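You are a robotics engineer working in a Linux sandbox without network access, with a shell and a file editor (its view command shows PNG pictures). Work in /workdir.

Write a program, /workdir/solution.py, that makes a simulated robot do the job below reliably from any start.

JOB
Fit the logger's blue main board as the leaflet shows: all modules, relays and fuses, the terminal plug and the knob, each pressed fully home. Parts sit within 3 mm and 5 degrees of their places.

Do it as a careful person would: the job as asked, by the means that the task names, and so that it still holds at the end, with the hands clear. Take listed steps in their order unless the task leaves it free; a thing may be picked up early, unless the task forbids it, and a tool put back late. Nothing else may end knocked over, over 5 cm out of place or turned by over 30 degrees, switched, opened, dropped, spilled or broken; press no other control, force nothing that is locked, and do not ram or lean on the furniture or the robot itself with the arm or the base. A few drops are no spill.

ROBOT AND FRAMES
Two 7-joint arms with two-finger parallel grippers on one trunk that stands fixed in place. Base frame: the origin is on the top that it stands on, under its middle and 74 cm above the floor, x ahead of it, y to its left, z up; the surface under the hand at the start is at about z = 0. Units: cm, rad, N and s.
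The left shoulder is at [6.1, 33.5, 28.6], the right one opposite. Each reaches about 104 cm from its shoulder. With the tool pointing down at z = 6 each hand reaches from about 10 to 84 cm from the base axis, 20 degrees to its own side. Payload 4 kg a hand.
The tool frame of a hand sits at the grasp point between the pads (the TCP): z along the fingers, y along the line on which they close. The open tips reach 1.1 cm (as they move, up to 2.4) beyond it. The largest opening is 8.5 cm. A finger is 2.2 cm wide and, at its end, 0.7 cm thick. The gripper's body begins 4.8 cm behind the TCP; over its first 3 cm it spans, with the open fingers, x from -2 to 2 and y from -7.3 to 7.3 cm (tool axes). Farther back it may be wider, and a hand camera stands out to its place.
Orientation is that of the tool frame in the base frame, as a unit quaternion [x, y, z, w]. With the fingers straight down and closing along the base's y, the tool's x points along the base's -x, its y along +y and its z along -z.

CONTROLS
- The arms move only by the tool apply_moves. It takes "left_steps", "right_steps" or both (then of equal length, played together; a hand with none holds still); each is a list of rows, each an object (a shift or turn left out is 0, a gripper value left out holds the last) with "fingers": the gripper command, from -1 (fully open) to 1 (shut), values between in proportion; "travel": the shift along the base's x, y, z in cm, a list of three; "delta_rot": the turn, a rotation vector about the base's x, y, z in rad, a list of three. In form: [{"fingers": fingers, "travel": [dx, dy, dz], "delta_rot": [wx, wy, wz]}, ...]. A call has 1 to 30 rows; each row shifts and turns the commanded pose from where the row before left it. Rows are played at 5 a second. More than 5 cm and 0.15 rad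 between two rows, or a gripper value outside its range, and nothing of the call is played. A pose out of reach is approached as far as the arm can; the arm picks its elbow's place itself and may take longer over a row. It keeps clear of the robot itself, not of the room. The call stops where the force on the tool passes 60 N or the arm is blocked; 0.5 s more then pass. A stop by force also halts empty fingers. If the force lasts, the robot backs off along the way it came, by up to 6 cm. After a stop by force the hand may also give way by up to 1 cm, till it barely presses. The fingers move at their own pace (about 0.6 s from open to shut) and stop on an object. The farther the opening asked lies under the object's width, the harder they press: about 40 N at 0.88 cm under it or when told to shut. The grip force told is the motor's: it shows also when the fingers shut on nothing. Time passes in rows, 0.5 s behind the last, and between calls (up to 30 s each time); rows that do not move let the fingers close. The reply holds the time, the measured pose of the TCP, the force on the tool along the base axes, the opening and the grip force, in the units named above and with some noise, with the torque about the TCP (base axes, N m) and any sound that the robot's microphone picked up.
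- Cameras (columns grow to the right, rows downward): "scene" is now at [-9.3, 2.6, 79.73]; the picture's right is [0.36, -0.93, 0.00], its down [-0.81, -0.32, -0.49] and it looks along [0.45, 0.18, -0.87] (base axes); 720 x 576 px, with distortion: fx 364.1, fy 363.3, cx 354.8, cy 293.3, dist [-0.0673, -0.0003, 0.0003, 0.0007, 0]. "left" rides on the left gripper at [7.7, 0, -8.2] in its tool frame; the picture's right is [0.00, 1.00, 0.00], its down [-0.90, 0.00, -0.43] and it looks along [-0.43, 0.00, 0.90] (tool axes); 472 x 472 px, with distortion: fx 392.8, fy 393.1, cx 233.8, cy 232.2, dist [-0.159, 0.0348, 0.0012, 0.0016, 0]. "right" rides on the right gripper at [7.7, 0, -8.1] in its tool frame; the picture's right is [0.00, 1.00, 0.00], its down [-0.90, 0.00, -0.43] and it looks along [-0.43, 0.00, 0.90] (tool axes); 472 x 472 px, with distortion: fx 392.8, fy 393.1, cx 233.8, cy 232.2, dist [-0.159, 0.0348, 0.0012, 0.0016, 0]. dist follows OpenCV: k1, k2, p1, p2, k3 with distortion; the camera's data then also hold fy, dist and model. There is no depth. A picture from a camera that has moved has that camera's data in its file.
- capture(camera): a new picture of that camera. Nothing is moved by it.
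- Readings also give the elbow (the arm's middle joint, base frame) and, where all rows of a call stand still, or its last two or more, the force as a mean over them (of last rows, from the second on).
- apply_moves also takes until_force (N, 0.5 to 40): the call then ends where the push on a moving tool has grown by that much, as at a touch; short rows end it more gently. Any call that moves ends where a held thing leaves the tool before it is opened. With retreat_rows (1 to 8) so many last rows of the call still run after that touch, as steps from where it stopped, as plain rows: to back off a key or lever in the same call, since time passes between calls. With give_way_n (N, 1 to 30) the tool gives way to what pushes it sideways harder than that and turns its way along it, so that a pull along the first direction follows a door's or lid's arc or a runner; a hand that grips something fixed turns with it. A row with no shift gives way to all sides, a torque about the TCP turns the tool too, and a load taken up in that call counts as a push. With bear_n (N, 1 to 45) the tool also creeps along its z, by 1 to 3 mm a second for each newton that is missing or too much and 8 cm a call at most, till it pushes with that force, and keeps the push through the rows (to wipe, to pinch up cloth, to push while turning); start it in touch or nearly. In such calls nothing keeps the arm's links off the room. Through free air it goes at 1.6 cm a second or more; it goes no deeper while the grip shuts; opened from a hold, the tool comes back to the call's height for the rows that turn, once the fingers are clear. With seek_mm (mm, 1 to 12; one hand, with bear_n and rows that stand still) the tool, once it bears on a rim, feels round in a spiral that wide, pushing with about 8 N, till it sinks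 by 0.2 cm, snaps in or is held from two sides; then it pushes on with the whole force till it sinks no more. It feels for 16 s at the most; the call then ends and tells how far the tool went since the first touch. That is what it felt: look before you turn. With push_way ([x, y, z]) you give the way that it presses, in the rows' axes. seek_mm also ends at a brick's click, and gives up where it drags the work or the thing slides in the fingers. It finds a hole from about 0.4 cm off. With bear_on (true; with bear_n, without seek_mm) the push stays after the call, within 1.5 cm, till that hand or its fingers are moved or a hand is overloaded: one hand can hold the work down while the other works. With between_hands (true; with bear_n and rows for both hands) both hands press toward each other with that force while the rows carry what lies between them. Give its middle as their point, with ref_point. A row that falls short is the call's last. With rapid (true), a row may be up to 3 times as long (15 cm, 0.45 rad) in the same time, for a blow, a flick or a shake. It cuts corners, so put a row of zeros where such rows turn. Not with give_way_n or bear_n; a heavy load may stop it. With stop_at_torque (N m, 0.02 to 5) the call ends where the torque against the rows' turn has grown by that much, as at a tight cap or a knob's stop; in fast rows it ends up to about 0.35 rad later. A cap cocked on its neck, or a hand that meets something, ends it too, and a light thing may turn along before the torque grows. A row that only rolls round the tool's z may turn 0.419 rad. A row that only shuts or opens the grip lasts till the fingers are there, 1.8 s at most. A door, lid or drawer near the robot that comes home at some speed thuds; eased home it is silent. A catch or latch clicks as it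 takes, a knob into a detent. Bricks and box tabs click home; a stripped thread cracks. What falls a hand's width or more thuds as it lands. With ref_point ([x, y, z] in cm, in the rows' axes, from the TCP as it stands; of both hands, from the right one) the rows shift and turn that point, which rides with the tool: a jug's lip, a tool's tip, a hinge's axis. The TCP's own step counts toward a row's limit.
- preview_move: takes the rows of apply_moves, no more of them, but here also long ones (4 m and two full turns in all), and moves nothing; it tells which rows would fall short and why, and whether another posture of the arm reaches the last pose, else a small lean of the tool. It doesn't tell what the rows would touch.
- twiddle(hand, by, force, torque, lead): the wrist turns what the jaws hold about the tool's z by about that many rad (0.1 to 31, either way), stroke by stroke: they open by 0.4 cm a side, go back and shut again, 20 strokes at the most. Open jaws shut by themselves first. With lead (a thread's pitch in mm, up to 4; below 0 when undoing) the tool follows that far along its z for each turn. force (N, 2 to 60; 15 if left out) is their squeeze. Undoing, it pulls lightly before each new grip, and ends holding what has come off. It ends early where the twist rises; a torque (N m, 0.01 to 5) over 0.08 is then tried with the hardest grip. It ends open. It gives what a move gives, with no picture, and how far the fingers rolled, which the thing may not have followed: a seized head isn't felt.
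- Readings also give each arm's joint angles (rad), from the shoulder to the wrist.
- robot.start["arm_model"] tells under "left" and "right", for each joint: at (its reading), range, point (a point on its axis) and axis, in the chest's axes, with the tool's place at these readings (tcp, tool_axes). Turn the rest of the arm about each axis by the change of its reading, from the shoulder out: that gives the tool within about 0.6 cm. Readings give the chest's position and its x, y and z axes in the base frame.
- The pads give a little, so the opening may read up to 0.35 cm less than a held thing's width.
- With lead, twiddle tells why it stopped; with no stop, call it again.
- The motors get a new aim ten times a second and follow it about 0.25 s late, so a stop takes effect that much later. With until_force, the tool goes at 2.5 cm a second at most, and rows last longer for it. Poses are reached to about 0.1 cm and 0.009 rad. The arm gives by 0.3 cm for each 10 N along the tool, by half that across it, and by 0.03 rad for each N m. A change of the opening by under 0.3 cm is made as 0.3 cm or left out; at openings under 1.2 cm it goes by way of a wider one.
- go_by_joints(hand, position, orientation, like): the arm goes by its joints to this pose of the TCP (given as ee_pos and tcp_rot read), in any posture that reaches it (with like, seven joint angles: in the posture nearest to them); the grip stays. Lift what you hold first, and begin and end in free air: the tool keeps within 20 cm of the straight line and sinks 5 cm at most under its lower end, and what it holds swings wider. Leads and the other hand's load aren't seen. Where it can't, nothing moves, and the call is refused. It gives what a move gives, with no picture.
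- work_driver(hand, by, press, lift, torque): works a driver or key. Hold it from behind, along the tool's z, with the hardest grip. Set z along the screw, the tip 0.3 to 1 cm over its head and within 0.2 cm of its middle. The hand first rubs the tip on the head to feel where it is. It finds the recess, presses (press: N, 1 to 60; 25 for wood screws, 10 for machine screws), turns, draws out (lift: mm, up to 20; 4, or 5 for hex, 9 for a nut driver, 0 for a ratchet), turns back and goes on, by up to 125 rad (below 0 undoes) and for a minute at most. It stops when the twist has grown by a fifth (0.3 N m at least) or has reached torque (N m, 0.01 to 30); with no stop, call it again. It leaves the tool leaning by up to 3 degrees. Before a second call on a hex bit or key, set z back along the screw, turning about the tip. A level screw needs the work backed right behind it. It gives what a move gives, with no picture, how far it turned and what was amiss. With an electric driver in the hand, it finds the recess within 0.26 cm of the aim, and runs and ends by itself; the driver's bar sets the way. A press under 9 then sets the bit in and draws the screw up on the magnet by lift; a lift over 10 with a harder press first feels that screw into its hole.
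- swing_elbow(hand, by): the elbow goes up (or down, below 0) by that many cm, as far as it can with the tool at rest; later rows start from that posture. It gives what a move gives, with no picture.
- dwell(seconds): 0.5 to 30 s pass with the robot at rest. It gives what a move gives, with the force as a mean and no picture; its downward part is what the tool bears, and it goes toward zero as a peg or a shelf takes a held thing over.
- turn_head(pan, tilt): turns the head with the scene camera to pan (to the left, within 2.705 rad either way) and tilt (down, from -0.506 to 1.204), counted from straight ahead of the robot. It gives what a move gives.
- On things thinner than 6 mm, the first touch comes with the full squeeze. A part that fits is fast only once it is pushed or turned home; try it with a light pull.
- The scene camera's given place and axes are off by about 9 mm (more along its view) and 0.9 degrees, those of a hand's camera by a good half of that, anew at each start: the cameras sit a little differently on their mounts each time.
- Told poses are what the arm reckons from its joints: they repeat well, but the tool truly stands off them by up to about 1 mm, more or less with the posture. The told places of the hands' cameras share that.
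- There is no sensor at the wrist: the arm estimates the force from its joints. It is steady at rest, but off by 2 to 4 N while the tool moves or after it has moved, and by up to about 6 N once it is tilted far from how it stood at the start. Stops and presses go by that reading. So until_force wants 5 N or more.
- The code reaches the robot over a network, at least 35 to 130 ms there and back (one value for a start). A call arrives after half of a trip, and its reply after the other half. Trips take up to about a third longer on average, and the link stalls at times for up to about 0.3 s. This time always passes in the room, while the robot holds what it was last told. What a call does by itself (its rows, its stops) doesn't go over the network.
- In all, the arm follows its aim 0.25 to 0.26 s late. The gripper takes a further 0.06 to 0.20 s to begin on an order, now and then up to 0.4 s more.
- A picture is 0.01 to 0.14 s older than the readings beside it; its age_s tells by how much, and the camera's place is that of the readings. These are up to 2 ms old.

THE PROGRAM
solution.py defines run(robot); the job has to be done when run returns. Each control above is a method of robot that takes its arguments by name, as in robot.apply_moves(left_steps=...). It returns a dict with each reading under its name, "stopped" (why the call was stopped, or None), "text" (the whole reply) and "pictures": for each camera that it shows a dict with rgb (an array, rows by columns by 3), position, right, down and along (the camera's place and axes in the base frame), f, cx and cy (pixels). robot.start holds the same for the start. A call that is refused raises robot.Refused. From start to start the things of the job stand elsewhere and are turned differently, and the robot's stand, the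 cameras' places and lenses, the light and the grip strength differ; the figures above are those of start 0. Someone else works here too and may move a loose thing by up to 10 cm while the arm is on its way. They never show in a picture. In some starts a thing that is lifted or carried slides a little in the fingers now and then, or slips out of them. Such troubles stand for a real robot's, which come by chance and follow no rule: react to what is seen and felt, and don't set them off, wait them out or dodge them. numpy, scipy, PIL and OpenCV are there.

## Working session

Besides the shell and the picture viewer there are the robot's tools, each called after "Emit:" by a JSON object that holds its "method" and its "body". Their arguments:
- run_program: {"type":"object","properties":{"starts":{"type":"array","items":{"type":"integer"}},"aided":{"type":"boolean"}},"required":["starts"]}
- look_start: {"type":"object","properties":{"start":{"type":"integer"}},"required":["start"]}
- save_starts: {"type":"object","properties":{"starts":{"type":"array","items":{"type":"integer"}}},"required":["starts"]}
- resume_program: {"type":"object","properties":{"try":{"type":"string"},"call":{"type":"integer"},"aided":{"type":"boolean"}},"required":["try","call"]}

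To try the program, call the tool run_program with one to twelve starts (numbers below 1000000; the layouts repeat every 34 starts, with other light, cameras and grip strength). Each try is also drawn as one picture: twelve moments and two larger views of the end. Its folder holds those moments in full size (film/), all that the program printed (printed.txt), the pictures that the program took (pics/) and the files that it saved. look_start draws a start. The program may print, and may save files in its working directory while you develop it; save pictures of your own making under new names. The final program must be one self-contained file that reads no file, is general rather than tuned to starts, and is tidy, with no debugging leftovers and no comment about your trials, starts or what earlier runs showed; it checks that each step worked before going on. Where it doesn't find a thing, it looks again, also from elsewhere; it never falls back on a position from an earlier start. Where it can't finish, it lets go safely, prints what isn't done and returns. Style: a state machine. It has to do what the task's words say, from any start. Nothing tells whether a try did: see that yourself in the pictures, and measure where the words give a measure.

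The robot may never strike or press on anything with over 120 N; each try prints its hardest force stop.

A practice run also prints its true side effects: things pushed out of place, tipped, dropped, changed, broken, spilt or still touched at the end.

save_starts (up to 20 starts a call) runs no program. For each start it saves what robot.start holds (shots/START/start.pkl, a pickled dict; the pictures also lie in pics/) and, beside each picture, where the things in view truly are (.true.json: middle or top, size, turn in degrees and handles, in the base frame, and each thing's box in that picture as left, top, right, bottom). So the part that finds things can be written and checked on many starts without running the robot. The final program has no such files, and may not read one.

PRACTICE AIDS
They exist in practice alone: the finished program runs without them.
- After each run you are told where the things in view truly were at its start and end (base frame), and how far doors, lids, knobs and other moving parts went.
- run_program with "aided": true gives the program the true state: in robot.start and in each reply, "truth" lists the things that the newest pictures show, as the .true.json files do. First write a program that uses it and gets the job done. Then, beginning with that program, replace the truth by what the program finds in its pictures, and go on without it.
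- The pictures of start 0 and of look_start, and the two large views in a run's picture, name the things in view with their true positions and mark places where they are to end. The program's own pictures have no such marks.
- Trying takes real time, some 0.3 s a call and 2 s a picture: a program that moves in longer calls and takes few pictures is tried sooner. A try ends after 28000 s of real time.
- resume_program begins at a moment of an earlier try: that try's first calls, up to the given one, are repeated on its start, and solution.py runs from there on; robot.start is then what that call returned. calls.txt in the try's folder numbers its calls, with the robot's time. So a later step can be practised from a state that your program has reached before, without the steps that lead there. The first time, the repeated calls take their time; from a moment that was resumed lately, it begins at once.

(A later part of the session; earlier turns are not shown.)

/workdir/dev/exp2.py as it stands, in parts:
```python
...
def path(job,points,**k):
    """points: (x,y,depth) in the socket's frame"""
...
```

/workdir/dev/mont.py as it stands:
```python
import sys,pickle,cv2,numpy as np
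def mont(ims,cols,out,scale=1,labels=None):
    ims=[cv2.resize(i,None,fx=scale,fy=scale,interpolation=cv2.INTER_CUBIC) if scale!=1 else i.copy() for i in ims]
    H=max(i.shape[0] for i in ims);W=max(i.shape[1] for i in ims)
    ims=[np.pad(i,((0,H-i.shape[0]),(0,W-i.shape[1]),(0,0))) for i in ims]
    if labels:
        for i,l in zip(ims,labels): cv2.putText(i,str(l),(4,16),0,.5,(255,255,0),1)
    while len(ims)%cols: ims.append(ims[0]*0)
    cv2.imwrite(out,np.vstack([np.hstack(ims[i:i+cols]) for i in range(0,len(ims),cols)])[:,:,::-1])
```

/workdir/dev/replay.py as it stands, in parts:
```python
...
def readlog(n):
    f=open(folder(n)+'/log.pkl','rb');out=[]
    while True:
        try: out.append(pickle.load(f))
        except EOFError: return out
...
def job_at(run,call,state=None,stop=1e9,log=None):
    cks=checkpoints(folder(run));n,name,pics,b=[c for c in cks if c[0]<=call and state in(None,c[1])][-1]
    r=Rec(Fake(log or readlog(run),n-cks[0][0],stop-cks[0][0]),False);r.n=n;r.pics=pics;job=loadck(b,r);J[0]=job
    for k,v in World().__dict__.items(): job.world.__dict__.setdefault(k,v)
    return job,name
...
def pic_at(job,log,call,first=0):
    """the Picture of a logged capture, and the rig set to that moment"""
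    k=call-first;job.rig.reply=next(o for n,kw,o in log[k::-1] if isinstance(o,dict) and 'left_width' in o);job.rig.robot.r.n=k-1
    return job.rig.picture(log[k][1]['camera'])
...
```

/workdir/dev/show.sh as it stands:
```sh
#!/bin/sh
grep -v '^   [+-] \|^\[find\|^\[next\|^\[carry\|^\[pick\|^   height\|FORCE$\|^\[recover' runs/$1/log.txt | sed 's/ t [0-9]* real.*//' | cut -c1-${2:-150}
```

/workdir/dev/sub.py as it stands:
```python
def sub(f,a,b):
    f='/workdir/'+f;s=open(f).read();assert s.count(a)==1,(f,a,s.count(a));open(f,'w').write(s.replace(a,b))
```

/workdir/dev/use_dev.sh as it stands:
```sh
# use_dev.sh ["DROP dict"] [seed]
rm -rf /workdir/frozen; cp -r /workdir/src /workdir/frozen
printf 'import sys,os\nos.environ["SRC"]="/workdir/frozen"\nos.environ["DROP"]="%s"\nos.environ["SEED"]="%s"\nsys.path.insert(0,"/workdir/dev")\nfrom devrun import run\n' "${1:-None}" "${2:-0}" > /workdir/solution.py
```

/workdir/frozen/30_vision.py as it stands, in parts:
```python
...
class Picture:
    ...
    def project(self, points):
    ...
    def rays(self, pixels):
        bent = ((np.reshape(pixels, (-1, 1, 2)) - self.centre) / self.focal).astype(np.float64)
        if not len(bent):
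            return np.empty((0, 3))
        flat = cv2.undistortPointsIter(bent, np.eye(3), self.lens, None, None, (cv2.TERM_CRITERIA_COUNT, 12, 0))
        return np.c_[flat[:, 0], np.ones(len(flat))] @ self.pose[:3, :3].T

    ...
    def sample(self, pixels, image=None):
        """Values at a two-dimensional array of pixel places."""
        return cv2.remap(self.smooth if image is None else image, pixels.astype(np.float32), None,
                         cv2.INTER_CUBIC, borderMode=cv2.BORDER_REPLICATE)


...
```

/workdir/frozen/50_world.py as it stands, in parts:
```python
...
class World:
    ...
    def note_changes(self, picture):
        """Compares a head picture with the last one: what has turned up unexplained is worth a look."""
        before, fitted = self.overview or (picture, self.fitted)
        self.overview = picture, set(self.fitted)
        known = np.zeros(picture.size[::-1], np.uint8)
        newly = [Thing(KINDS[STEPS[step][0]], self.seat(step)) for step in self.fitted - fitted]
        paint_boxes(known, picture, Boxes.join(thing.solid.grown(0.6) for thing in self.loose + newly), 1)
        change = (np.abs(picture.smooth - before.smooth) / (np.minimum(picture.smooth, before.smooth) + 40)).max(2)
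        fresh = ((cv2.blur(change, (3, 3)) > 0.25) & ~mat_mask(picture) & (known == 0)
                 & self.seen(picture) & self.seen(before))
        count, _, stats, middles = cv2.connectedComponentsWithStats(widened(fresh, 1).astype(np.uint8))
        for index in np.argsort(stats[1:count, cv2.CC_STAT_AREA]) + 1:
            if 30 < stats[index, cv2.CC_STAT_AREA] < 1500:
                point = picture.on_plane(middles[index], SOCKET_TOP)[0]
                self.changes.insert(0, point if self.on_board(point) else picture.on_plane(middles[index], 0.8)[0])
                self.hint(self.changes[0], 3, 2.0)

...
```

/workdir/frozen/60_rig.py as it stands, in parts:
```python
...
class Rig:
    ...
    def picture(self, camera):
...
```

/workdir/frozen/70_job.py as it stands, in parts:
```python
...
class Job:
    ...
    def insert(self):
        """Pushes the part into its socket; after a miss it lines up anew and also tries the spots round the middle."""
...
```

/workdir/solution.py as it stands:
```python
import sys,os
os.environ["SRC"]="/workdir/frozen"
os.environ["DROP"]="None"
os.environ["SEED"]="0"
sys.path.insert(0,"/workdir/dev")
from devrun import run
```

```bash
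cd /workdir; sed -n 17,27p runs/039_start34/log.txt | cut -c1-150; sed -n 217,222p runs/039_start34/log.txt | cut -c1-150; sed -n 264,293p runs/039_start34/log.txt | cut -c1-150; cat dev/pics.py; cat > /tmp/v.py <<'EOF'
import sys;sys.path.insert(0,'/workdir/dev')
from replay import *
log=readlog('39_34')
for k,(n,kw,o) in enumerate(log):
    if (338<k<348 or 420<k<434) : print(k,n,kw.get('camera',''),kw.get('pan',''),o.get('head pan, tilt') if isinstance(o,dict) else o)
EOF
python3 /tmp/v.py
```

```text
[take_stock] step None #58 pic 58 t 138 real 96 (robot 68)
   + stand (59.32 48.68 -0.00 y-135.2 t0.0) TRUE d[-0.08 -0.12 -0.  ] y-135 t0 pic 60
   + display (41.06 56.35 -0.00 y69.6 t0.0) TRUE d[-0.14 -0.25  0.03] y70 t0 pic 63
   + relay (28.95 36.02 1.08 y-172.8 t90.0) TRUE d[-0.09 -0.06 -0.02] y-173 t90 pic 63
   + knob (18.24 29.69 0.00 y-1.4 t0.0) TRUE d[-0.06 -0.11 -0.05] y-160 t0 pic 63
   + relay (17.33 15.99 1.08 y156.8 t90.0) TRUE d[-0.1  -0.03 -0.02] y158 t90 pic 68
   + shunt (6.61 23.60 0.00 y61.6 t0.0) TRUE d[-0.09  0.   -0.02] y62 t0 pic 68
   + plug (22.62 21.60 0.74 y38.4 t90.0) TRUE d[-0.17  0.   -0.06] y40 t90 pic 68
   + driver (31.23 4.70 -0.00 y143.4 t0.0) TRUE d[-0.07 -0.1  -0.06] y144 t0 pic 71
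[next_step] step None #82 pic 82 t 228 real 176 (robot 102)
[overlook] step 0 #82 pic 82 t 228 real 176 (robot 102)
[next_step] step 4 #340 pic 340 t 796 real 552 (robot 401)
[overlook] step 5 #340 pic 340 t 796 real 552 (robot 401)
[find] step 5 #343 pic 343 t 802 real 556 (robot 404)
[inspect] step 5 #343 pic 343 t 802 real 556 (robot 404)
   measure relay (17.31 15.94 0.92 y156.7 t89.1) g69.8 q0.90 s0.58 n279 sc0.74 lead 3.23 TRUE d[-0.12 -0.08 -0.15] y158 t90 pic 349
   settle table (17.37 15.95 1.07 y157.7 t90.0)  TRUE d[-0.09 -0.06 -0.03] y158 t90
[verify] step 5 #413 pic 409 t 949 real 655 (robot 485)
   sight_board [ 0.04 -0.01 -0.02 -0.29 -0.27  0.18] sup 0.57 n 595
   height 5 -0.03 -0.03 g25.7 q0.53 s0.55 n151 sc0.54 | -0.03 g25.8 q0.53 s0.55 n151 sc0.54 | 0.40 g18.8 q0.34 s0.23 n65 sc0.29 pic 421
[next_step] step 5 #421 pic 421 t 962 real 662 (robot 490)
[overlook] step 6 #429 pic 429 t 973 real 668 (robot 496)
   changes [[37.0, 20.6, 2.7], [41.8, 33.6, 2.7], [45.4, 36.1, 2.7]] pic 430
[find] step 6 #430 pic 430 t 973 real 669 (robot 497)
   + blue fuse (49.67 40.43 0.19 y106.9 t88.4) TRUE d[-0.12 -0.09  0.01] y107 t88 pic 433
[inspect] step 6 #433 pic 433 t 979 real 672 (robot 499)
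   sight_board [ 0.07 -0.04  0.02 -0.13 -0.22  0.15] sup 0.69 n 826
   sight_board [ 0.08 -0.05 -0.04 -0.27 -0.    0.15] sup 0.55 n 787
   measure red fuse (36.84 31.39 1.36 y130.3 t48.8) g-3.9 q-0.89 s0.28 n60 sc-0.64 lead inf TRUE d[-26.39  -1.43   1.78] y-11 t88 pic 440
  !! SETBACK in inspect step 6 #440: it can't be made out
Setback (red fuse): it can't be made out.
[recover] step 6 #440 pic 440 t 996 real 683 (robot 506)
[overlook] step 6 #440 pic 440 t 996 real 683 (robot 506)
   changes [[37.0, 20.6, 2.7], [41.8, 33.6, 2.7], [45.4, 36.1, 2.7]] pic 443
[find] step 6 #443 pic 443 t 1005 real 687 (robot 510)
[inspect] step 6 #446 pic 446 t 1010 real 690 (robot 512)
   sight_board [ 0.05 -0.01  0.   -0.16 -0.06  0.08] sup 0.66 n 1095
   sight_board [ 0.01 -0.09 -0.06  0.02 -0.13  0.28] sup 0.51 n 576
   measure red fuse (36.59 23.21 -0.38 y-144.4 t164.0) g0.0 q-1.00 s0.35 n120 sc-0.75 lead inf TRUE d[-27.2   -9.45  -1.49] y-11 t88 pic 456
  !! SETBACK in inspect step 6 #456: it can't be made out
Setback (red fuse): it can't be made out.
[recover] step 6 #456 pic 456 t 1036 real 703 (robot 522)
[overlook] step 6 #456 pic 456 t 1036 real 703 (robot 522)
   changes [[37.0, 20.6, 2.7], [41.8, 33.6, 2.7], [45.4, 36.1, 2.7]] pic 459
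[find] step 6 #459 pic 459 t 1044 real 707 (robot 525)
   + red fuse (63.92 33.30 0.19 y-11.0 t88.4) TRUE d[-0.06 -0.03  0.01] y-11 t88 pic 461
[inspect] step 6 #461 pic 461 t 1048 real 711 (robot 527)
"""pics.py RUN "range(a,b)" [scale cols]: montage of the pictures of these call numbers"""
import sys,glob,cv2,pickle,os;sys.path.insert(0,'/workdir/dev')
from mont import mont
import numpy as np
n=sys.argv[1];d=glob.glob('/workdir/runs/%03d_*'%int(n) if '_' not in str(n) else '/workdir/runs/%03d_start%s'%(int(n.split('_')[0]),n.split('_')[1]))[0];sel=eval(sys.argv[2]);f=open(d+'/log.pkl','rb');n=pickle.load(open(d+'/ck.pkl','rb'))[0];ims=[];lab=[]
while n<=max(sel):
    try: name,kw,o=pickle.load(f)
    except EOFError: break
    if name=='capture' and n in sel: ims.append(np.clip(o['pictures'][kw['camera']]['rgb']*1.15,0,255).astype(np.uint8));lab.append('%d %s'%(n,kw['camera']))
    n+=1
mont(ims,min(len(ims),int(sys.argv[4]) if len(sys.argv)>4 else 4),'/workdir/viz/a.png',float(sys.argv[3]) if len(sys.argv)>3 else .7,lab)
339 apply_moves   [0.442, 1.1]
340 capture left  None
341 go_by_joints   [0.442, 1.1]
342 go_by_joints   [0.442, 1.1]
343 capture scene  None
344 go_by_joints   [0.442, 1.1]
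345 go_by_joints   [0.442, 1.1]
346 capture right  None
347 go_by_joints   [0.442, 1.1]
421 capture left  None
422 go_by_joints   [0.442, 1.1]
423 go_by_joints   [0.442, 1.1]
424 turn_head  -0.3606503668431693 [-0.363, 1.1]
425 capture scene  None
426 turn_head  1.2393496331568308 [1.239, 1.1]
427 capture scene  None
428 turn_head  0.43934963315683073 [0.44, 1.1]
429 capture scene  None
430 capture scene  None
431 go_by_joints   [0.44, 1.1]
432 go_by_joints   [0.44, 1.1]
433 capture left  None
```

```bash
cd /workdir; cat > /tmp/v.py <<'EOF'
import sys;sys.path.insert(0,'/workdir/dev')
from replay import *
log=readlog('39_34')
a=log[343][2]['pictures']['scene']['rgb'];b=log[430][2]['pictures']['scene']['rgb'];c=log[433][2]['pictures']['left']['rgb']
f=lambda im:cv2.resize(np.clip(im[150:400,220:520]*1.1,0,255).astype(np.uint8),None,fx=2,fy=2,interpolation=cv2.INTER_CUBIC)
top=np.hstack([f(a),f(b)])
bot=np.zeros((576,1200,3),np.uint8);bot[:,:720]=b;bot[:472,720:1192]=c
cv2.imwrite('/workdir/viz/a.png',np.vstack([top,bot])[...,::-1])
EOF
python3 /tmp/v.py
```

```text
(no output)
```

View /workdir/viz/a.png

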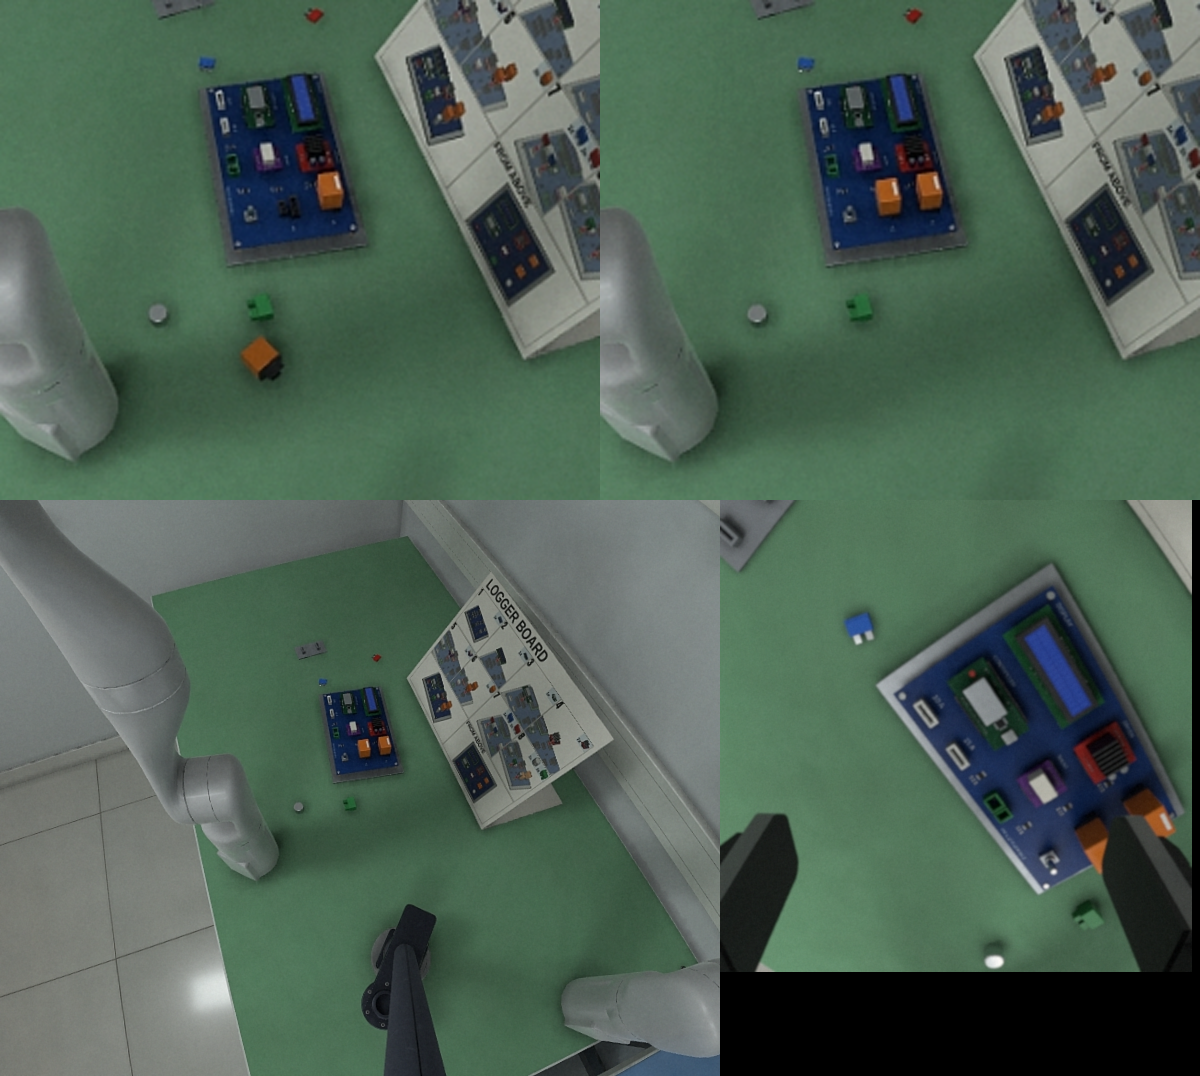

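```bash
cd /workdir; sed -n 1,110p src/30_vision.py
```

```text
# ---------------------------------------------------------------------------- pictures and edge fitting

class Picture:
    """A picture with its camera; blind (boxes) and limbs (balls) hide what lies behind them."""

    def __init__(self, data, mount=np.eye(4), gain=None, blind=Boxes(), limbs=()):
        axes = Rotation.from_matrix(np.array([data["right"], data["down"], data["along"]]).T).as_matrix()
        self.told = pose(axes, data["position"])
        self.pose = self.told @ mount
        self.focal = np.array([data["f"], data.get("fy", data["f"])])
        self.centre = np.array([data["cx"], data["cy"]])
        self.lens = np.array(data.get("dist", np.zeros(5)), float)
        self.blind, self.limbs = blind, limbs
        rgb = np.asarray(data["rgb"], np.float32)
        self.size = np.array(rgb.shape[1::-1])
        self.gain = self.balance(rgb, gain)
        self.rgb = rgb * self.gain
        self.smooth = cv2.GaussianBlur(self.rgb, (0, 0), 0.6)

    @staticmethod
    def balance(rgb, before):
        """Gains that give the mat its standard colour."""
        small = cv2.resize(rgb, None, fx=0.25, fy=0.25, interpolation=cv2.INTER_AREA).reshape(-1, 3) + 1
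        green_red, green_blue = small[:, 1] / small[:, 0], small[:, 1] / small[:, 2]
        mat = (green_red > 1.15) & (green_red < 2.0) & (green_blue > 1.1) & (green_blue < 2.0) & (small[:, 1] > 35)
        if before is not None and mat.mean() < 0.12:
            return before
        return PALETTE[0] / np.median(small[mat] if mat.any() else small, axis=0)

    def behind(self, *boxes):
        """The same picture with more of it hidden."""
        other = copy.copy(self)
        other.blind = Boxes.join([self.blind, *boxes])
        return other

    @property
    def eye(self):
        return self.pose[:3, 3]

    def project(self, points):
        local = (points - self.eye) @ self.pose[:3, :3]
        x, y = np.moveaxis(local[..., :2] / np.maximum(local[..., 2:], 0.5), -1, 0).clip(-1.5, 1.5)
        k1, k2, p1, p2, k3 = self.lens
        r = x * x + y * y
        radial = 1 + r * (k1 + r * (k2 + r * k3))
        bent = np.stack([x * radial + 2 * p1 * x * y + p2 * (r + 2 * x * x),
                         y * radial + 2 * p2 * x * y + p1 * (r + 2 * y * y)], -1)
        return np.where(local[..., 2:] > 0.5, bent * self.focal + self.centre, -1e3)

    def rays(self, pixels):
        bent = ((np.reshape(pixels, (-1, 1, 2)) - self.centre) / self.focal).astype(np.float64)
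        if not len(bent):
            return np.empty((0, 3))
        flat = cv2.undistortPointsIter(bent, np.eye(3), self.lens, None, None, (cv2.TERM_CRITERIA_COUNT, 12, 0))
        return np.c_[flat[:, 0], np.ones(len(flat))] @ self.pose[:3, :3].T

    def on_plane(self, pixels, height=0.0):
        rays = self.rays(pixels)
        return self.eye + rays * ((height - self.eye[2]) / np.minimum(rays[:, 2:], -1e-3))

    def inside(self, pixels, border=0):
        return ((pixels >= border) & (pixels <= self.size - 1 - border)).all(-1)

    def scale(self, point):
        """Pixels per cm at a point."""
        return self.focal[0] / np.linalg.norm(point - self.eye)

    def shows(self, points, border=4):
        points = np.reshape(points, (-1, 3))
        hidden = self.blind.entry(self.eye, points - self.eye).min(1, initial=np.inf) < 1
        return self.inside(self.project(points), border) & ~hidden

    def sample(self, pixels, image=None):
        """Values at a two-dimensional array of pixel places."""
        return cv2.remap(self.smooth if image is None else image, pixels.astype(np.float32), None,
                         cv2.INTER_CUBIC, borderMode=cv2.BORDER_REPLICATE)


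def shaded(paints, normals):
    """The colours of faces under light from above; paint -1 stands for the mat, first lit and then in shade."""
    colours = PALETTE[paints] * (0.5 + 0.5 * normals[:, 2:].clip(-0.3, 1))
    return np.array([np.where(paints[:, None] < 0, PALETTE[0] * light, colours) for light in (1.0, 0.55)])


@dataclass
class Edges:
    """Edge points of a model, and how far across each the picture shows its edge."""
    points: np.ndarray
    slope: np.ndarray
    offset: np.ndarray
    weight: np.ndarray
    index: np.ndarray


def measure_edges(picture, model, place, reach, backdrop="mat"):
    """Looks for the model's visible edges within reach (pixels) of where its place puts them."""
    points, body = carry(place, model.points), model.boxes.grown(-0.003).moved(place)
    index = np.nonzero(picture.shows(points, reach + 3))[0]
    index = index[body.entry(picture.eye, points[index] - picture.eye).min(1) > 1]
    points = points[index]
    pixels = picture.project(points)
    jacobian = (picture.project(points[:, None] + 0.01 * np.eye(3)) - pixels[:, None]) / 0.01
    along = np.einsum("ni,nij->nj", model.ways[index] @ place[:3, :3].T, jacobian)
    keep = np.linalg.norm(along, axis=1) > 0.3 * picture.scale(carry(place, model.middle))
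    along = unit(along)
    across = along[:, ::-1] * (1, -1)

    (paint_a, normal_a), (paint_b, normal_b) = (model.hits(place, picture.eye, picture.rays(pixels + side * across))
                                                for side in (-1.0, 1.0))
    expected = shaded(paint_b, normal_b) - shaded(paint_a, normal_a)
```

```bash
cd /workdir; cat > /tmp/e.py <<'EOF'
import sys;sys.path.insert(0,'dev')
from sub import sub
sub('src/30_vision.py','''                         cv2.INTER_CUBIC, borderMode=cv2.BORDER_REPLICATE)
''','''                         cv2.INTER_CUBIC, borderMode=cv2.BORDER_REPLICATE)

    def turned_like(self, other):
        """The smoothed picture as it would be with the camera turned like that of another picture."""
        pixels = np.stack(np.meshgrid(*map(np.arange, other.size)), -1)
        return self.sample(self.project(self.eye + other.rays(pixels)).reshape(pixels.shape))
''')
sub('src/50_world.py','''        change = (np.abs(picture.smooth - before.smooth) / (np.minimum(picture.smooth, before.smooth) + 40)).max(2)
''','''        earlier = before.turned_like(picture)
        change = (np.abs(picture.smooth - earlier) / (np.minimum(picture.smooth, earlier) + 40)).max(2)
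''')
EOF
python3 /tmp/e.py; cat > /tmp/v.py <<'EOF'
import sys;sys.path.insert(0,'/workdir/dev')
from replay import *
log=readlog('39_34')
job,name=job_at('39_34',429,'overlook',log=log)
p=pic_at(job,log,430);b=job.world.overview[0]
t=time.time();e=b.turned_like(p);print(time.time()-t)
for x in (b.smooth,e):
    ch=(np.abs(p.smooth-x)/(np.minimum(p.smooth,x)+40)).max(2);print((cv2.blur(ch,(3,3))>.25).sum(),(cv2.blur(ch,(3,3))>.12).sum())
job.world.note_changes(p);print(job.world.changes)
EOF
OMP_NUM_THREADS=1 python3 /tmp/v.py
```

```text
0.2111220359802246
1304 5644
886 1778
   changes [[36.9, 20.5, 2.7]] pic 430
[array([36.91, 20.47,  2.7 ])]
```

```bash
cd /workdir; sh dev/use_dev.sh
```

```text
(no output)
```

Emit:
{"method": "run_program", "body": {"starts": [36,37,38,39,40,41,47,52], "aided": true}}

```text
start 36: the program ran to its end; ended at 1478 s after 660 calls; force stops 0; side effects: none; picture: runs/040_start36/film.png
truly, at the start (base frame, cm): blue main board middle [18.4, -9.7, 2.1], turned -91.0 degrees; display module middle [27.4, 20.1, 0.9], turned -21.0 degrees; controller module middle [11.4, 21.9, 0.9], turned -137.0 degrees; red driver module middle [31.3, 4.0, 1.4], turned -115.0 degrees; purple shunt module middle [46.4, -27.9, 1.0], turned -28.0 degrees; orange relay middle [36.0, -13.4, 1.1], turned -31.0 degrees; orange relay middle [17.1, -33.6, 1.1], turned 7.0 degrees; red blade fuse middle [17.3, 6.4, 0.2], turned 117.0 degrees; blue blade fuse middle [24.4, 8.9, 0.2], turned -45.0 degrees; silver knob middle [31.6, -30.1, 0.9], turned 145.0 degrees; logger leaflet middle [54.0, 6.7, 13.3], turned -88.0 degrees
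truly, at the end (base frame, cm): blue main board middle [18.4, -9.7, 2.1], turned -91.0 degrees; display module middle [22.3, -3.6, 3.0], turned -91.0 degrees; controller module middle [17.1, -3.1, 2.9], turned -91.0 degrees; red driver module middle [22.1, -11.2, 3.4], turned -91.0 degrees; purple shunt module middle [17.0, -10.5, 3.1], turned -92.0 degrees; orange relay middle [22.4, -17.0, 4.0], turned -92.0 degrees; orange relay middle [18.0, -16.9, 4.0], turned -92.0 degrees; red blade fuse middle [13.2, -1.0, 3.3], turned -92.0 degrees; blue blade fuse middle [13.1, -5.0, 3.3], turned -90.0 degrees; green terminal plug middle [13.1, -10.4, 3.2], turned -91.0 degrees; silver knob middle [13.8, -17.2, 3.9], turned -120.0 degrees
All parts are fitted.SUMMARY calls 660 pics 658 t 1478 real 1227 (robot 758) fitted 10 setbacks 1:inspect:an't be made out x1; 4:pick: part as planned x1;

start 37: the program ran to its end; ended at 1611 s after 752 calls; force stops 0; side effects: none; picture: runs/040_start37/film.png
truly, at the start (base frame, cm): blue main board middle [22.3, -3.6, 2.1], turned -87.0 degrees; display module middle [10.9, 19.7, 0.9], turned -73.0 degrees; controller module middle [27.0, 14.1, 0.9], turned 2.0 degrees; red driver module middle [10.2, -13.0, 1.4], turned 164.0 degrees; purple shunt module middle [5.0, -19.8, 1.0], turned 81.0 degrees; orange relay middle [15.8, -28.3, 1.1], turned 71.0 degrees; orange relay middle [7.5, -6.8, 1.1], turned -26.0 degrees; red blade fuse middle [29.2, 21.1, 0.2], turned -51.0 degrees; blue blade fuse middle [21.2, 32.5, 0.2], turned 153.0 degrees; green terminal plug middle [36.8, -32.9, 0.8], turned 65.0 degrees; silver knob middle [25.9, -25.8, 0.9], turned -106.0 degrees; logger leaflet middle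 [49.4, 6.0, 13.3], turned -99.0 degrees; fuse stand middle [22.5, 26.5, 0.6], turned -90.0 degrees
truly, at the end (base frame, cm): blue main board middle [22.3, -3.6, 2.1], turned -87.0 degrees; display module middle [25.8, 2.8, 3.0], turned -87.0 degrees; controller module middle [20.5, 2.9, 3.0], turned -87.0 degrees; red driver module middle [26.1, -4.8, 3.4], turned -87.0 degrees; purple shunt module middle [20.9, -4.5, 3.1], turned -87.0 degrees; orange relay middle [22.4, -10.8, 4.0], turned -87.0 degrees; orange relay middle [26.8, -10.6, 4.0], turned -87.0 degrees; red blade fuse middle [16.4, 4.7, 3.3], turned -88.0 degrees; blue blade fuse middle [16.7, 0.7, 3.1], turned -87.0 degrees; green terminal plug middle [17.0, -4.7, 3.2], turned -87.0 degrees; silver knob middle [18.3, -11.4, 3.9], turned -162.0 degrees
All parts are fitted.SUMMARY calls 752 pics 749 t 1611 real 1311 (robot 854) fitted 10 setbacks 5:carry:t of the fingers x1;

start 38: the program ran to its end; ended at 1567 s after 730 calls; force stops 0; side effects: none; picture: runs/040_start38/film.png
truly, at the start (base frame, cm): blue main board middle [29.7, 1.8, 2.1], turned -85.0 degrees; display module middle [35.5, 26.0, 0.9], turned 10.0 degrees; controller module middle [38.9, 47.8, 0.9], turned -141.0 degrees; red driver module middle [38.0, -36.2, 1.4], turned -69.0 degrees; purple shunt module middle [25.1, -19.3, 1.0], turned 109.0 degrees; orange relay middle [32.5, -26.6, 1.1], turned -168.0 degrees; orange relay middle [7.7, -17.7, 1.1], turned -140.0 degrees; red blade fuse middle [24.5, 20.1, 0.2], turned -80.0 degrees; blue blade fuse middle [7.8, 7.4, 0.2], turned 140.0 degrees; green terminal plug middle [38.7, -17.4, 0.8], turned -58.0 degrees; silver knob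 middle [32.4, -19.0, 0.9], turned -103.0 degrees; logger leaflet middle [53.8, 2.0, 13.3], turned -84.0 degrees; fuse stand middle [27.5, 36.5, 0.6], turned -90.0 degrees
truly, at the end (base frame, cm): blue main board middle [29.7, 1.8, 2.1], turned -85.0 degrees; display module middle [33.0, 8.3, 3.0], turned -85.0 degrees; controller module middle [27.8, 8.2, 2.9], turned -84.0 degrees; red driver module middle [33.7, 0.8, 3.4], turned -85.0 degrees; purple shunt module middle [28.4, 0.9, 3.1], turned -85.0 degrees; orange relay middle [34.6, -5.1, 4.1], turned -86.0 degrees; orange relay middle [30.3, -5.4, 4.1], turned -85.0 degrees; red blade fuse middle [23.6, 9.9, 3.2], turned 95.0 degrees; blue blade fuse middle [24.0, 5.9, 3.2], turned -85.0 degrees; green terminal plug middle [24.5, 0.5, 3.2], turned -85.0 degrees; silver knob middle [26.0, -6.2, 3.9], turned -55.0 degrees
All parts are fitted.SUMMARY calls 730 pics 728 t 1567 real 1271 (robot 805) fitted 10 setbacks 8:inspect:an't be made out x1;

start 39: the program ran to its end; ended at 1409 s after 627 calls; force stops 0; side effects: none; picture: runs/040_start39/film.png
truly, at the start (base frame, cm): blue main board middle [18.1, -0.3, 2.1], turned -112.0 degrees; display module middle [27.6, 20.0, 0.9], turned 48.0 degrees; controller module middle [36.8, 34.6, 0.9], turned 151.0 degrees; red driver module middle [18.8, -38.7, 1.4], turned -84.0 degrees; purple shunt module middle [11.8, -18.0, 1.0], turned -3.0 degrees; orange relay middle [30.0, -22.0, 1.1], turned -169.0 degrees; orange relay middle [3.8, -23.6, 1.1], turned 87.0 degrees; red blade fuse middle [15.5, 23.1, 0.2], turned 143.0 degrees; blue blade fuse middle [7.0, 18.3, 0.2], turned 121.0 degrees; green terminal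 plug middle [20.2, -26.7, 0.8], turned 162.0 degrees; silver knob middle [33.1, -9.5, 0.9], turned -144.0 degrees; logger leaflet middle [50.6, -4.8, 13.3], turned -79.0 degrees; fuse stand middle [22.5, 31.5, 0.6], turned -90.0 degrees
truly, at the end (base frame, cm): blue main board middle [18.1, -0.3, 2.1], turned -112.0 degrees; display module middle [23.9, 4.1, 3.0], turned -112.0 degrees; controller module middle [19.2, 6.3, 2.9], turned -111.0 degrees; red driver module middle [21.1, -3.0, 3.4], turned -112.0 degrees; purple shunt module middle [16.5, -0.5, 3.0], turned -112.0 degrees; orange relay middle [19.3, -8.5, 4.0], turned -112.0 degrees; orange relay middle [15.2, -6.9, 4.0], turned -112.0 degrees; red blade fuse middle [16.2, 9.7, 3.2], turned -112.0 degrees; blue blade fuse middle [14.8, 6.0, 3.3], turned -112.0 degrees; green terminal plug middle [12.9, 0.9, 3.2], turned -112.0 degrees; silver knob middle [11.2, -5.7, 3.9], turned -68.0 degrees
All parts are fitted.SUMMARY calls 627 pics 624 t 1409 real 1147 (robot 743) fitted 10 setbacks

start 40: the program ran to its end; ended at 1865 s after 841 calls; force stops 0; side effects: none; picture: runs/040_start40/film.png
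truly, at the start (base frame, cm): blue main board middle [21.2, -1.5, 2.1], turned 97.0 degrees; display module middle [4.9, 20.1, 0.9], turned 9.0 degrees; controller module middle [24.5, 24.7, 0.9], turned -166.0 degrees; red driver module middle [34.2, -42.3, 1.4], turned 93.0 degrees; purple shunt module middle [33.9, -6.2, 1.0], turned -127.0 degrees; orange relay middle [18.1, -41.9, 1.1], turned -141.0 degrees; orange relay middle [27.0, -26.8, 1.1], turned -146.0 degrees; red blade fuse middle [37.1, 18.8, 0.2], turned -173.0 degrees; blue blade fuse middle [19.8, 35.9, 0.2], turned 52.0 degrees; green terminal plug middle [14.5, -20.0, 0.8], turned -13.0 degrees; silver knob middle [41.5, -23.2, 0.9], turned 116.0 degrees; logger leaflet middle [56.1, 3.5, 13.3], turned -84.0 degrees; fuse stand middle [27.5, 31.5, 0.6], turned -90.0 degrees
truly, at the end (base frame, cm): blue main board middle [21.2, -1.5, 2.1], turned 97.0 degrees; display module middle [18.1, -8.1, 3.0], turned 97.0 degrees; controller module middle [23.3, -7.9, 2.9], turned 97.0 degrees; red driver module middle [17.2, -0.6, 3.4], turned 97.0 degrees; purple shunt module middle [22.5, -0.6, 3.1], turned 97.0 degrees; orange relay middle [20.5, 5.6, 4.0], turned 97.0 degrees; orange relay middle [16.1, 5.1, 4.0], turned 96.0 degrees; red blade fuse middle [27.6, -9.5, 3.1], turned -83.0 degrees; blue blade fuse middle [27.1, -5.4, 3.2], turned -85.0 degrees; green terminal plug middle [26.3, -0.1, 3.2], turned 97.0 degrees; silver knob middle [24.6, 6.5, 3.9], turned 86.0 degrees
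All parts are fitted.SUMMARY calls 841 pics 838 t 1865 real 1450 (robot 956) fitted 10 setbacks 4:pick: part as planned x1; 4:inspect:ger where it was x1; 5:carry:t of the fingers x1; 7:insert: as it should be x1;

start 41: the program ran to its end; ended at 1784 s after 828 calls; force stops 0; side effects: none; picture: runs/040_start41/film.png
truly, at the start (base frame, cm): blue main board middle [26.9, -2.1, 2.1], turned -90.0 degrees; display module middle [13.2, 12.8, 0.9], turned -160.0 degrees; controller module middle [34.2, 28.6, 0.9], turned -24.0 degrees; red driver module middle [41.7, -31.0, 1.4], turned -8.0 degrees; purple shunt module middle [13.8, -1.1, 1.0], turned 42.0 degrees; orange relay middle [8.4, -23.5, 1.1], turned 71.0 degrees; orange relay middle [47.6, -22.1, 1.1], turned -96.0 degrees; red blade fuse middle [35.6, 46.4, 0.2], turned 175.0 degrees; blue blade fuse middle [18.7, 23.4, 0.2], turned 79.0 degrees; green terminal plug middle [34.7, -26.0, 0.8], turned -165.0 degrees; silver knob middle [31.9, -20.8, 0.9], turned 172.0 degrees; logger leaflet middle [55.8, 2.9, 13.3], turned -86.0 degrees; fuse stand middle [27.5, 36.5, 0.6], turned -90.0 degrees
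truly, at the end (base frame, cm): blue main board middle [26.9, -2.1, 2.1], turned -90.0 degrees; display module middle [30.7, 4.2, 3.0], turned -90.0 degrees; controller module middle [25.5, 4.5, 3.0], turned -90.0 degrees; red driver module middle [30.7, -3.4, 3.4], turned -90.0 degrees; purple shunt module middle [25.5, -2.9, 3.0], turned -90.0 degrees; orange relay middle [26.7, -9.3, 4.0], turned -90.0 degrees; orange relay middle [31.1, -9.2, 4.0], turned -90.0 degrees; red blade fuse middle [21.5, 6.5, 3.3], turned -88.0 degrees; blue blade fuse middle [21.5, 2.5, 3.2], turned -91.0 degrees; green terminal plug middle [21.6, -2.9, 3.2], turned -90.0 degrees; silver knob middle [22.5, -9.7, 3.9], turned -30.0 degrees
All parts are fitted.SUMMARY calls 828 pics 826 t 1784 real 1418 (robot 914) fitted 10 setbacks 5:inspect:an't be made out x1; 9:pick: part as planned x1;

start 47: the program ran to its end; ended at 1762 s after 790 calls; force stops 0; side effects: none; picture: runs/040_start47/film.png
truly, at the start (base frame, cm): blue main board middle [22.5, 5.2, 2.1], turned -156.0 degrees; display module middle [38.7, 25.9, 0.9], turned 114.0 degrees; controller module middle [26.1, 29.1, 0.9], turned 172.0 degrees; red driver module middle [21.6, -25.2, 1.4], turned 18.0 degrees; purple shunt module middle [10.7, -21.7, 1.0], turned 138.0 degrees; orange relay middle [33.1, -11.1, 1.1], turned -129.0 degrees; orange relay middle [18.1, -17.0, 1.1], turned -1.0 degrees; red blade fuse middle [30.6, 19.8, 0.2], turned 171.0 degrees; blue blade fuse middle [16.4, 40.9, 0.2], turned -26.0 degrees; green terminal plug middle [22.9, -16.1, 0.8], turned 56.0 degrees; silver knob middle [30.6, -25.6, 0.9], turned -60.0 degrees; logger leaflet middle [54.9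, 9.1, 13.3], turned -95.0 degrees; fuse stand middle [27.5, 36.5, 0.6], turned -90.0 degrees
truly, at the end (base frame, cm): blue main board middle [22.6, 5.2, 2.1], turned -156.0 degrees; display module middle [29.8, 4.3, 3.0], turned -156.0 degrees; controller module middle [28.0, 9.2, 2.9], turned -156.0 degrees; red driver module middle [22.8, 1.2, 3.4], turned -156.0 degrees; purple shunt module middle [21.3, 6.1, 3.1], turned -155.0 degrees; orange relay middle [17.7, -1.6, 4.0], turned -156.0 degrees; orange relay middle [15.9, 2.4, 4.0], turned -156.0 degrees; red blade fuse middle [28.2, 13.7, 3.3], turned -155.0 degrees; blue blade fuse middle [24.5, 12.0, 3.2], turned 24.0 degrees; green terminal plug middle [19.6, 9.7, 3.2], turned -156.0 degrees; silver knob middle [13.8, 6.1, 3.9], turned -78.0 degrees
All parts are fitted.SUMMARY calls 790 pics 787 t 1762 real 1404 (robot 912) fitted 10 setbacks 7:pick: part as planned x2; 7:inspect:ger where it was x1; 7:carry:oute for the arm x1; 7:carry:t of the fingers x1;

start 52: the program ran to its end; ended at 1494 s after 696 calls; force stops 0; side effects: none; picture: runs/040_start52/film.png
truly, at the start (base frame, cm): blue main board middle [26.5, -7.2, 2.1], turned -91.0 degrees; display module middle [28.1, 18.1, 0.9], turned 1.0 degrees; controller module middle [22.9, 38.3, 0.9], turned -105.0 degrees; red driver module middle [18.6, -30.4, 1.4], turned 137.0 degrees; purple shunt module middle [36.5, -31.2, 1.0], turned 75.0 degrees; orange relay middle [35.9, -24.4, 1.1], turned -92.0 degrees; orange relay middle [32.5, -38.5, 1.1], turned -165.0 degrees; red blade fuse middle [39.9, 24.5, 0.2], turned 10.0 degrees; blue blade fuse middle [24.4, 13.1, 0.2], turned 17.0 degrees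; green terminal plug middle [22.0, -35.8, 0.8], turned -173.0 degrees; silver knob middle [14.0, -9.3, 0.9], turned 69.0 degrees; logger leaflet middle [54.5, -13.5, 13.3], turned -91.0 degrees; fuse stand middle [27.5, 26.5, 0.6], turned -90.0 degrees
truly, at the end (base frame, cm): blue main board middle [26.5, -7.2, 2.1], turned -91.0 degrees; display module middle [30.5, -1.1, 3.0], turned -92.0 degrees; controller module middle [25.3, -0.6, 2.9], turned -91.0 degrees; red driver module middle [30.3, -8.7, 3.4], turned -91.0 degrees; purple shunt module middle [25.1, -8.0, 3.1], turned -91.0 degrees; orange relay middle [30.6, -14.5, 4.0], turned -91.0 degrees; orange relay middle [26.2, -14.4, 4.0], turned -92.0 degrees; red blade fuse middle [21.4, 1.5, 3.2], turned -91.0 degrees; blue blade fuse middle [21.3, -2.5, 3.1], turned -91.0 degrees; green terminal plug middle [21.2, -7.8, 3.2], turned -91.0 degrees; silver knob middle [21.9, -14.7, 3.9], turned 167.0 degrees
All parts are fitted.SUMMARY calls 696 pics 694 t 1494 real 1255 (robot 801) fitted 10 setbacks 6:inspect:an't be made out x1;
```

```bash
cd /workdir; for r in 36 38 41 52; do echo "=== $r"; grep -B12 -A10 "SETBACK in inspect.*made out" runs/040_start$r/log.txt | sed 's/ t [0-9]* real.*//' | cut -c1-170; done
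```

```text
=== 36
[insert] step 0 #138 pic 137
     #139 apply_moves STOP stopped in row 20 (right hand): FORCE
     #139 heard snap
     #139 rel [ 0.01  0.   -0.07  0.04 -0.12  0.19] F [-0.6, 0.2, 0.4] w 2.39 20N
[verify] step 0 #141 pic 137
   sight_board [-0.03  0.07  0.08  0.04 -0.05 -0.03] sup 0.75 n 441
   height 0 -0.11 -0.11 g48.6 q0.66 s0.75 n443 sc0.70 | 0.37 g17.7 q0.23 s0.26 n157 sc0.25 | 0.37 g17.4 q0.22 s0.27 n159 sc0.24 pic 150
[next_step] step 0 #150 pic 150
[overlook] step 1 #150 pic 150
[find] step 1 #154 pic 154
[inspect] step 1 #154 pic 154
   measure controller (11.39 21.88 -0.15 y-136.1 t0.2) g20.0 q0.19 s0.56 n574 sc0.38 lead 4.04 TRUE d[-0.01 -0.01 -0.17] y-137 t0 pic 162
  !! SETBACK in inspect step 1 #162: it can't be made out
Setback (controller): it can't be made out.
[recover] step 1 #162 pic 162
[overlook] step 1 #163 pic 162
[find] step 1 #166 pic 166
   + controller (11.44 21.82 -0.00 y-136.7 t0.0) TRUE d[ 0.04 -0.08 -0.03] y-137 t0 pic 169
[inspect] step 1 #169 pic 169
   measure controller (11.41 21.87 -0.13 y-136.5 t0.1) g23.0 q0.21 s0.72 n616 sc0.46 lead 8.30 TRUE d[ 0.01 -0.03 -0.15] y-137 t0 pic 177
   settle table (11.42 21.84 -0.05 y-136.0 t0.0)  TRUE d[ 0.02 -0.06 -0.08] y-137 t0
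[plan] step 1 #177 pic 177
   plan right w3.00 5l>5l board (17.04 -3.28 2.01 y-91.1 t0.0) cost 3.4
=== 38
[pick] step 8 #588 pic 585
     #589 shut w 2.39 F [-1.7, -0.7, -1.5]
   gripped [-0.04  0.11 -0.01  0.31  0.02  0.08] sup 0.52 n 48 marks 88 pic 590 TRUE d[-0.1   0.06 -0.12] y-58/-58 t90/90
[carry] step 8 #591 pic 590
[set_down] step 8 #594 pic 590
   held [-0.24 -0.06  0.24 -0.09 -1.46  0.05] sup 0.70 n 61 pic 595 TRUE d[-0.15 -0.04 -0.26] y-46/-45 t1/2
     #596 rel [ 0.03 -0.06  1.79  0.11 -0.21  0.13] F [0.5, -0.5, -1.3] w 2.39 8N
     #597 rel [-0.03 -0.02  0.32  0.11 -0.21  0.13] F [0.7, 0.0, -1.9] w 2.39 8N
     #598 apply_moves STOP stopped in row 14 (left hand): FORCE
     #598 rel [ 0.07  0.   -0.23  0.11 -0.21  0.13] F [1.5, -0.9, 0.3] w 2.39 5N
[inspect] step 8 #600 pic 595
   measure plug (22.08 -20.81 -0.10 y-45.4 t3.4) g-2.5 q-0.02 s0.41 n149 sc0.19 lead 3.87 TRUE d[-5.63 -1.98  0.24] y-56 t90 pic 608
  !! SETBACK in inspect step 8 #608: it can't be made out
Setback (plug): it can't be made out.
[recover] step 8 #608 pic 608
[overlook] step 8 #609 pic 608
   changes [[27.4, -19.0, 0.8]] pic 613
[find] step 8 #613 pic 613
[inspect] step 8 #616 pic 616
   measure plug (28.57 -18.43 0.61 y-56.1 t91.2) g24.2 q0.65 s0.73 n302 sc0.69 lead 2.34 TRUE d[-0.08 -0.17 -0.22] y-56 t90 pic 623
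   settle table (28.57 -18.34 0.73 y-56.5 t90.0)  TRUE d[-0.08 -0.07 -0.07] y-56 t90
[plan] step 8 #623 pic 623
   plan left w2.39 0>0 table (23.14 -21.00 0.74 y-90.0 t90.0) cost 3.1
=== 41
   gripped [-0.03 -0.06 -0.   -0.15  0.01 -0.25] sup 0.61 n 96 marks 129 pic 404 TRUE d[-0.09 -0.02 -0.11] y71/71 t90/90
[carry] step 5 #405 pic 404
[set_down] step 5 #406 pic 404
   held [ 0.02  0.    0.01  0.23 -0.01 -0.21] sup 0.79 n 101 pic 407 TRUE d[ 0.03 -0.07 -0.09] y90/90 t90/90
     #408 rel [ 0.08  1.81 -0.06  0.21 -0.15 -0.22] F [1.3, -0.5, -0.8] w 3.89 8N
     #409 rel [ 0.    0.3  -0.03  0.21 -0.15 -0.22] F [1.2, -0.5, -0.9] w 3.89 8N
     #410 apply_moves STOP stopped in row 14 (left hand): FORCE
     #410 rel [ 0.04 -0.1  -0.05  0.2  -0.23 -0.05] F [0.5, -1.9, 0.2] w 3.89 5N
[inspect] step 5 #412 pic 407
   + knob (31.90 -20.85 0.00 y3.6 t0.0) TRUE d[-0.   -0.05 -0.05] y172 t0 pic 416
   - knob (32.33 -21.66 1.00 y-142.1 t90.0) TRUE d[-0.09 -0.19  0.1 ] y172 t0 pic 416
   measure relay (20.00 -24.98 0.89 y88.6 t93.2) g1.1 q-0.04 s0.44 n181 sc0.20 lead 3.09 TRUE d[-2.37 -5.63 -0.32] y107 t90 pic 422
  !! SETBACK in inspect step 5 #422: it can't be made out
Setback (relay): it can't be made out.
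[recover] step 5 #422 pic 422
[overlook] step 5 #423 pic 422
   changes [[24.7, -19.4, 0.8]] pic 426
[find] step 5 #426 pic 426
   + relay (22.50 -20.07 1.08 y108.5 t90.0) TRUE d[ 0.04 -0.05 -0.02] y107 t90 pic 429
[inspect] step 5 #429 pic 429
   measure relay (22.43 -20.06 0.97 y107.2 t90.3) g67.2 q0.88 s0.77 n495 sc0.83 lead 3.68 TRUE d[-0.02 -0.09 -0.14] y107 t90 pic 435
   settle table (22.41 -20.06 1.07 y107.6 t90.0)  TRUE d[-0.04 -0.07 -0.03] y107 t90
[plan] step 5 #435 pic 435
=== 52
     #409 rel [-0.01  0.01 -0.03 -0.07  0.27 -0.03] F [1.5, 2.1, -0.1] w 2.81 20N
[verify] step 5 #411 pic 407
   sight_board [ 0.05 -0.08 -0.01 -0.27 -0.04 -0.16] sup 0.62 n 687
   height 5 -0.07 -0.06 g20.9 q0.75 s0.74 n204 sc0.75 | -0.07 g21.0 q0.76 s0.75 n208 sc0.75 | 0.74 g9.5 q0.21 s0.22 n67 sc0.21 pic 418
[next_step] step 5 #418 pic 418
[overlook] step 6 #427 pic 427
   changes [[30.3, -14.9, 2.7]] pic 428
[find] step 6 #428 pic 428
[inspect] step 6 #431 pic 431
   sight_board [ 0.09  0.02  0.03 -0.21  0.06 -0.17] sup 0.65 n 799
   sight_board [ 0.23  0.02  0.01 -0.19 -0.33  0.01] sup 0.59 n 440
   measure red fuse (30.56 -8.22 4.01 y90.6 t86.8) g-1.6 q-0.64 s0.44 n107 sc-0.39 lead inf TRUE d[ -8.39 -32.75   3.87] y10 t88 pic 438
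  !! SETBACK in inspect step 6 #438: it can't be made out
Setback (red fuse): it can't be made out.
[recover] step 6 #438 pic 438
[overlook] step 6 #439 pic 438
   changes [[30.3, -14.9, 2.7]] pic 443
[find] step 6 #443 pic 443
   + red fuse (39.81 25.39 0.19 y10.0 t88.4) TRUE d[ 0.07 -0.04  0.01] y10 t88 pic 446
[inspect] step 6 #446 pic 446
   measure red fuse (39.74 25.35 0.05 y10.0 t88.1) g16.6 q0.95 s0.93 n305 sc0.94 lead inf TRUE d[ 0.   -0.09 -0.12] y10 t88 pic 452
   settle table (39.76 25.31 0.17 y7.6 t88.4)  TRUE d[-0.01 -0.13 -0.  ] y10 t88
[plan] step 6 #452 pic 452
```

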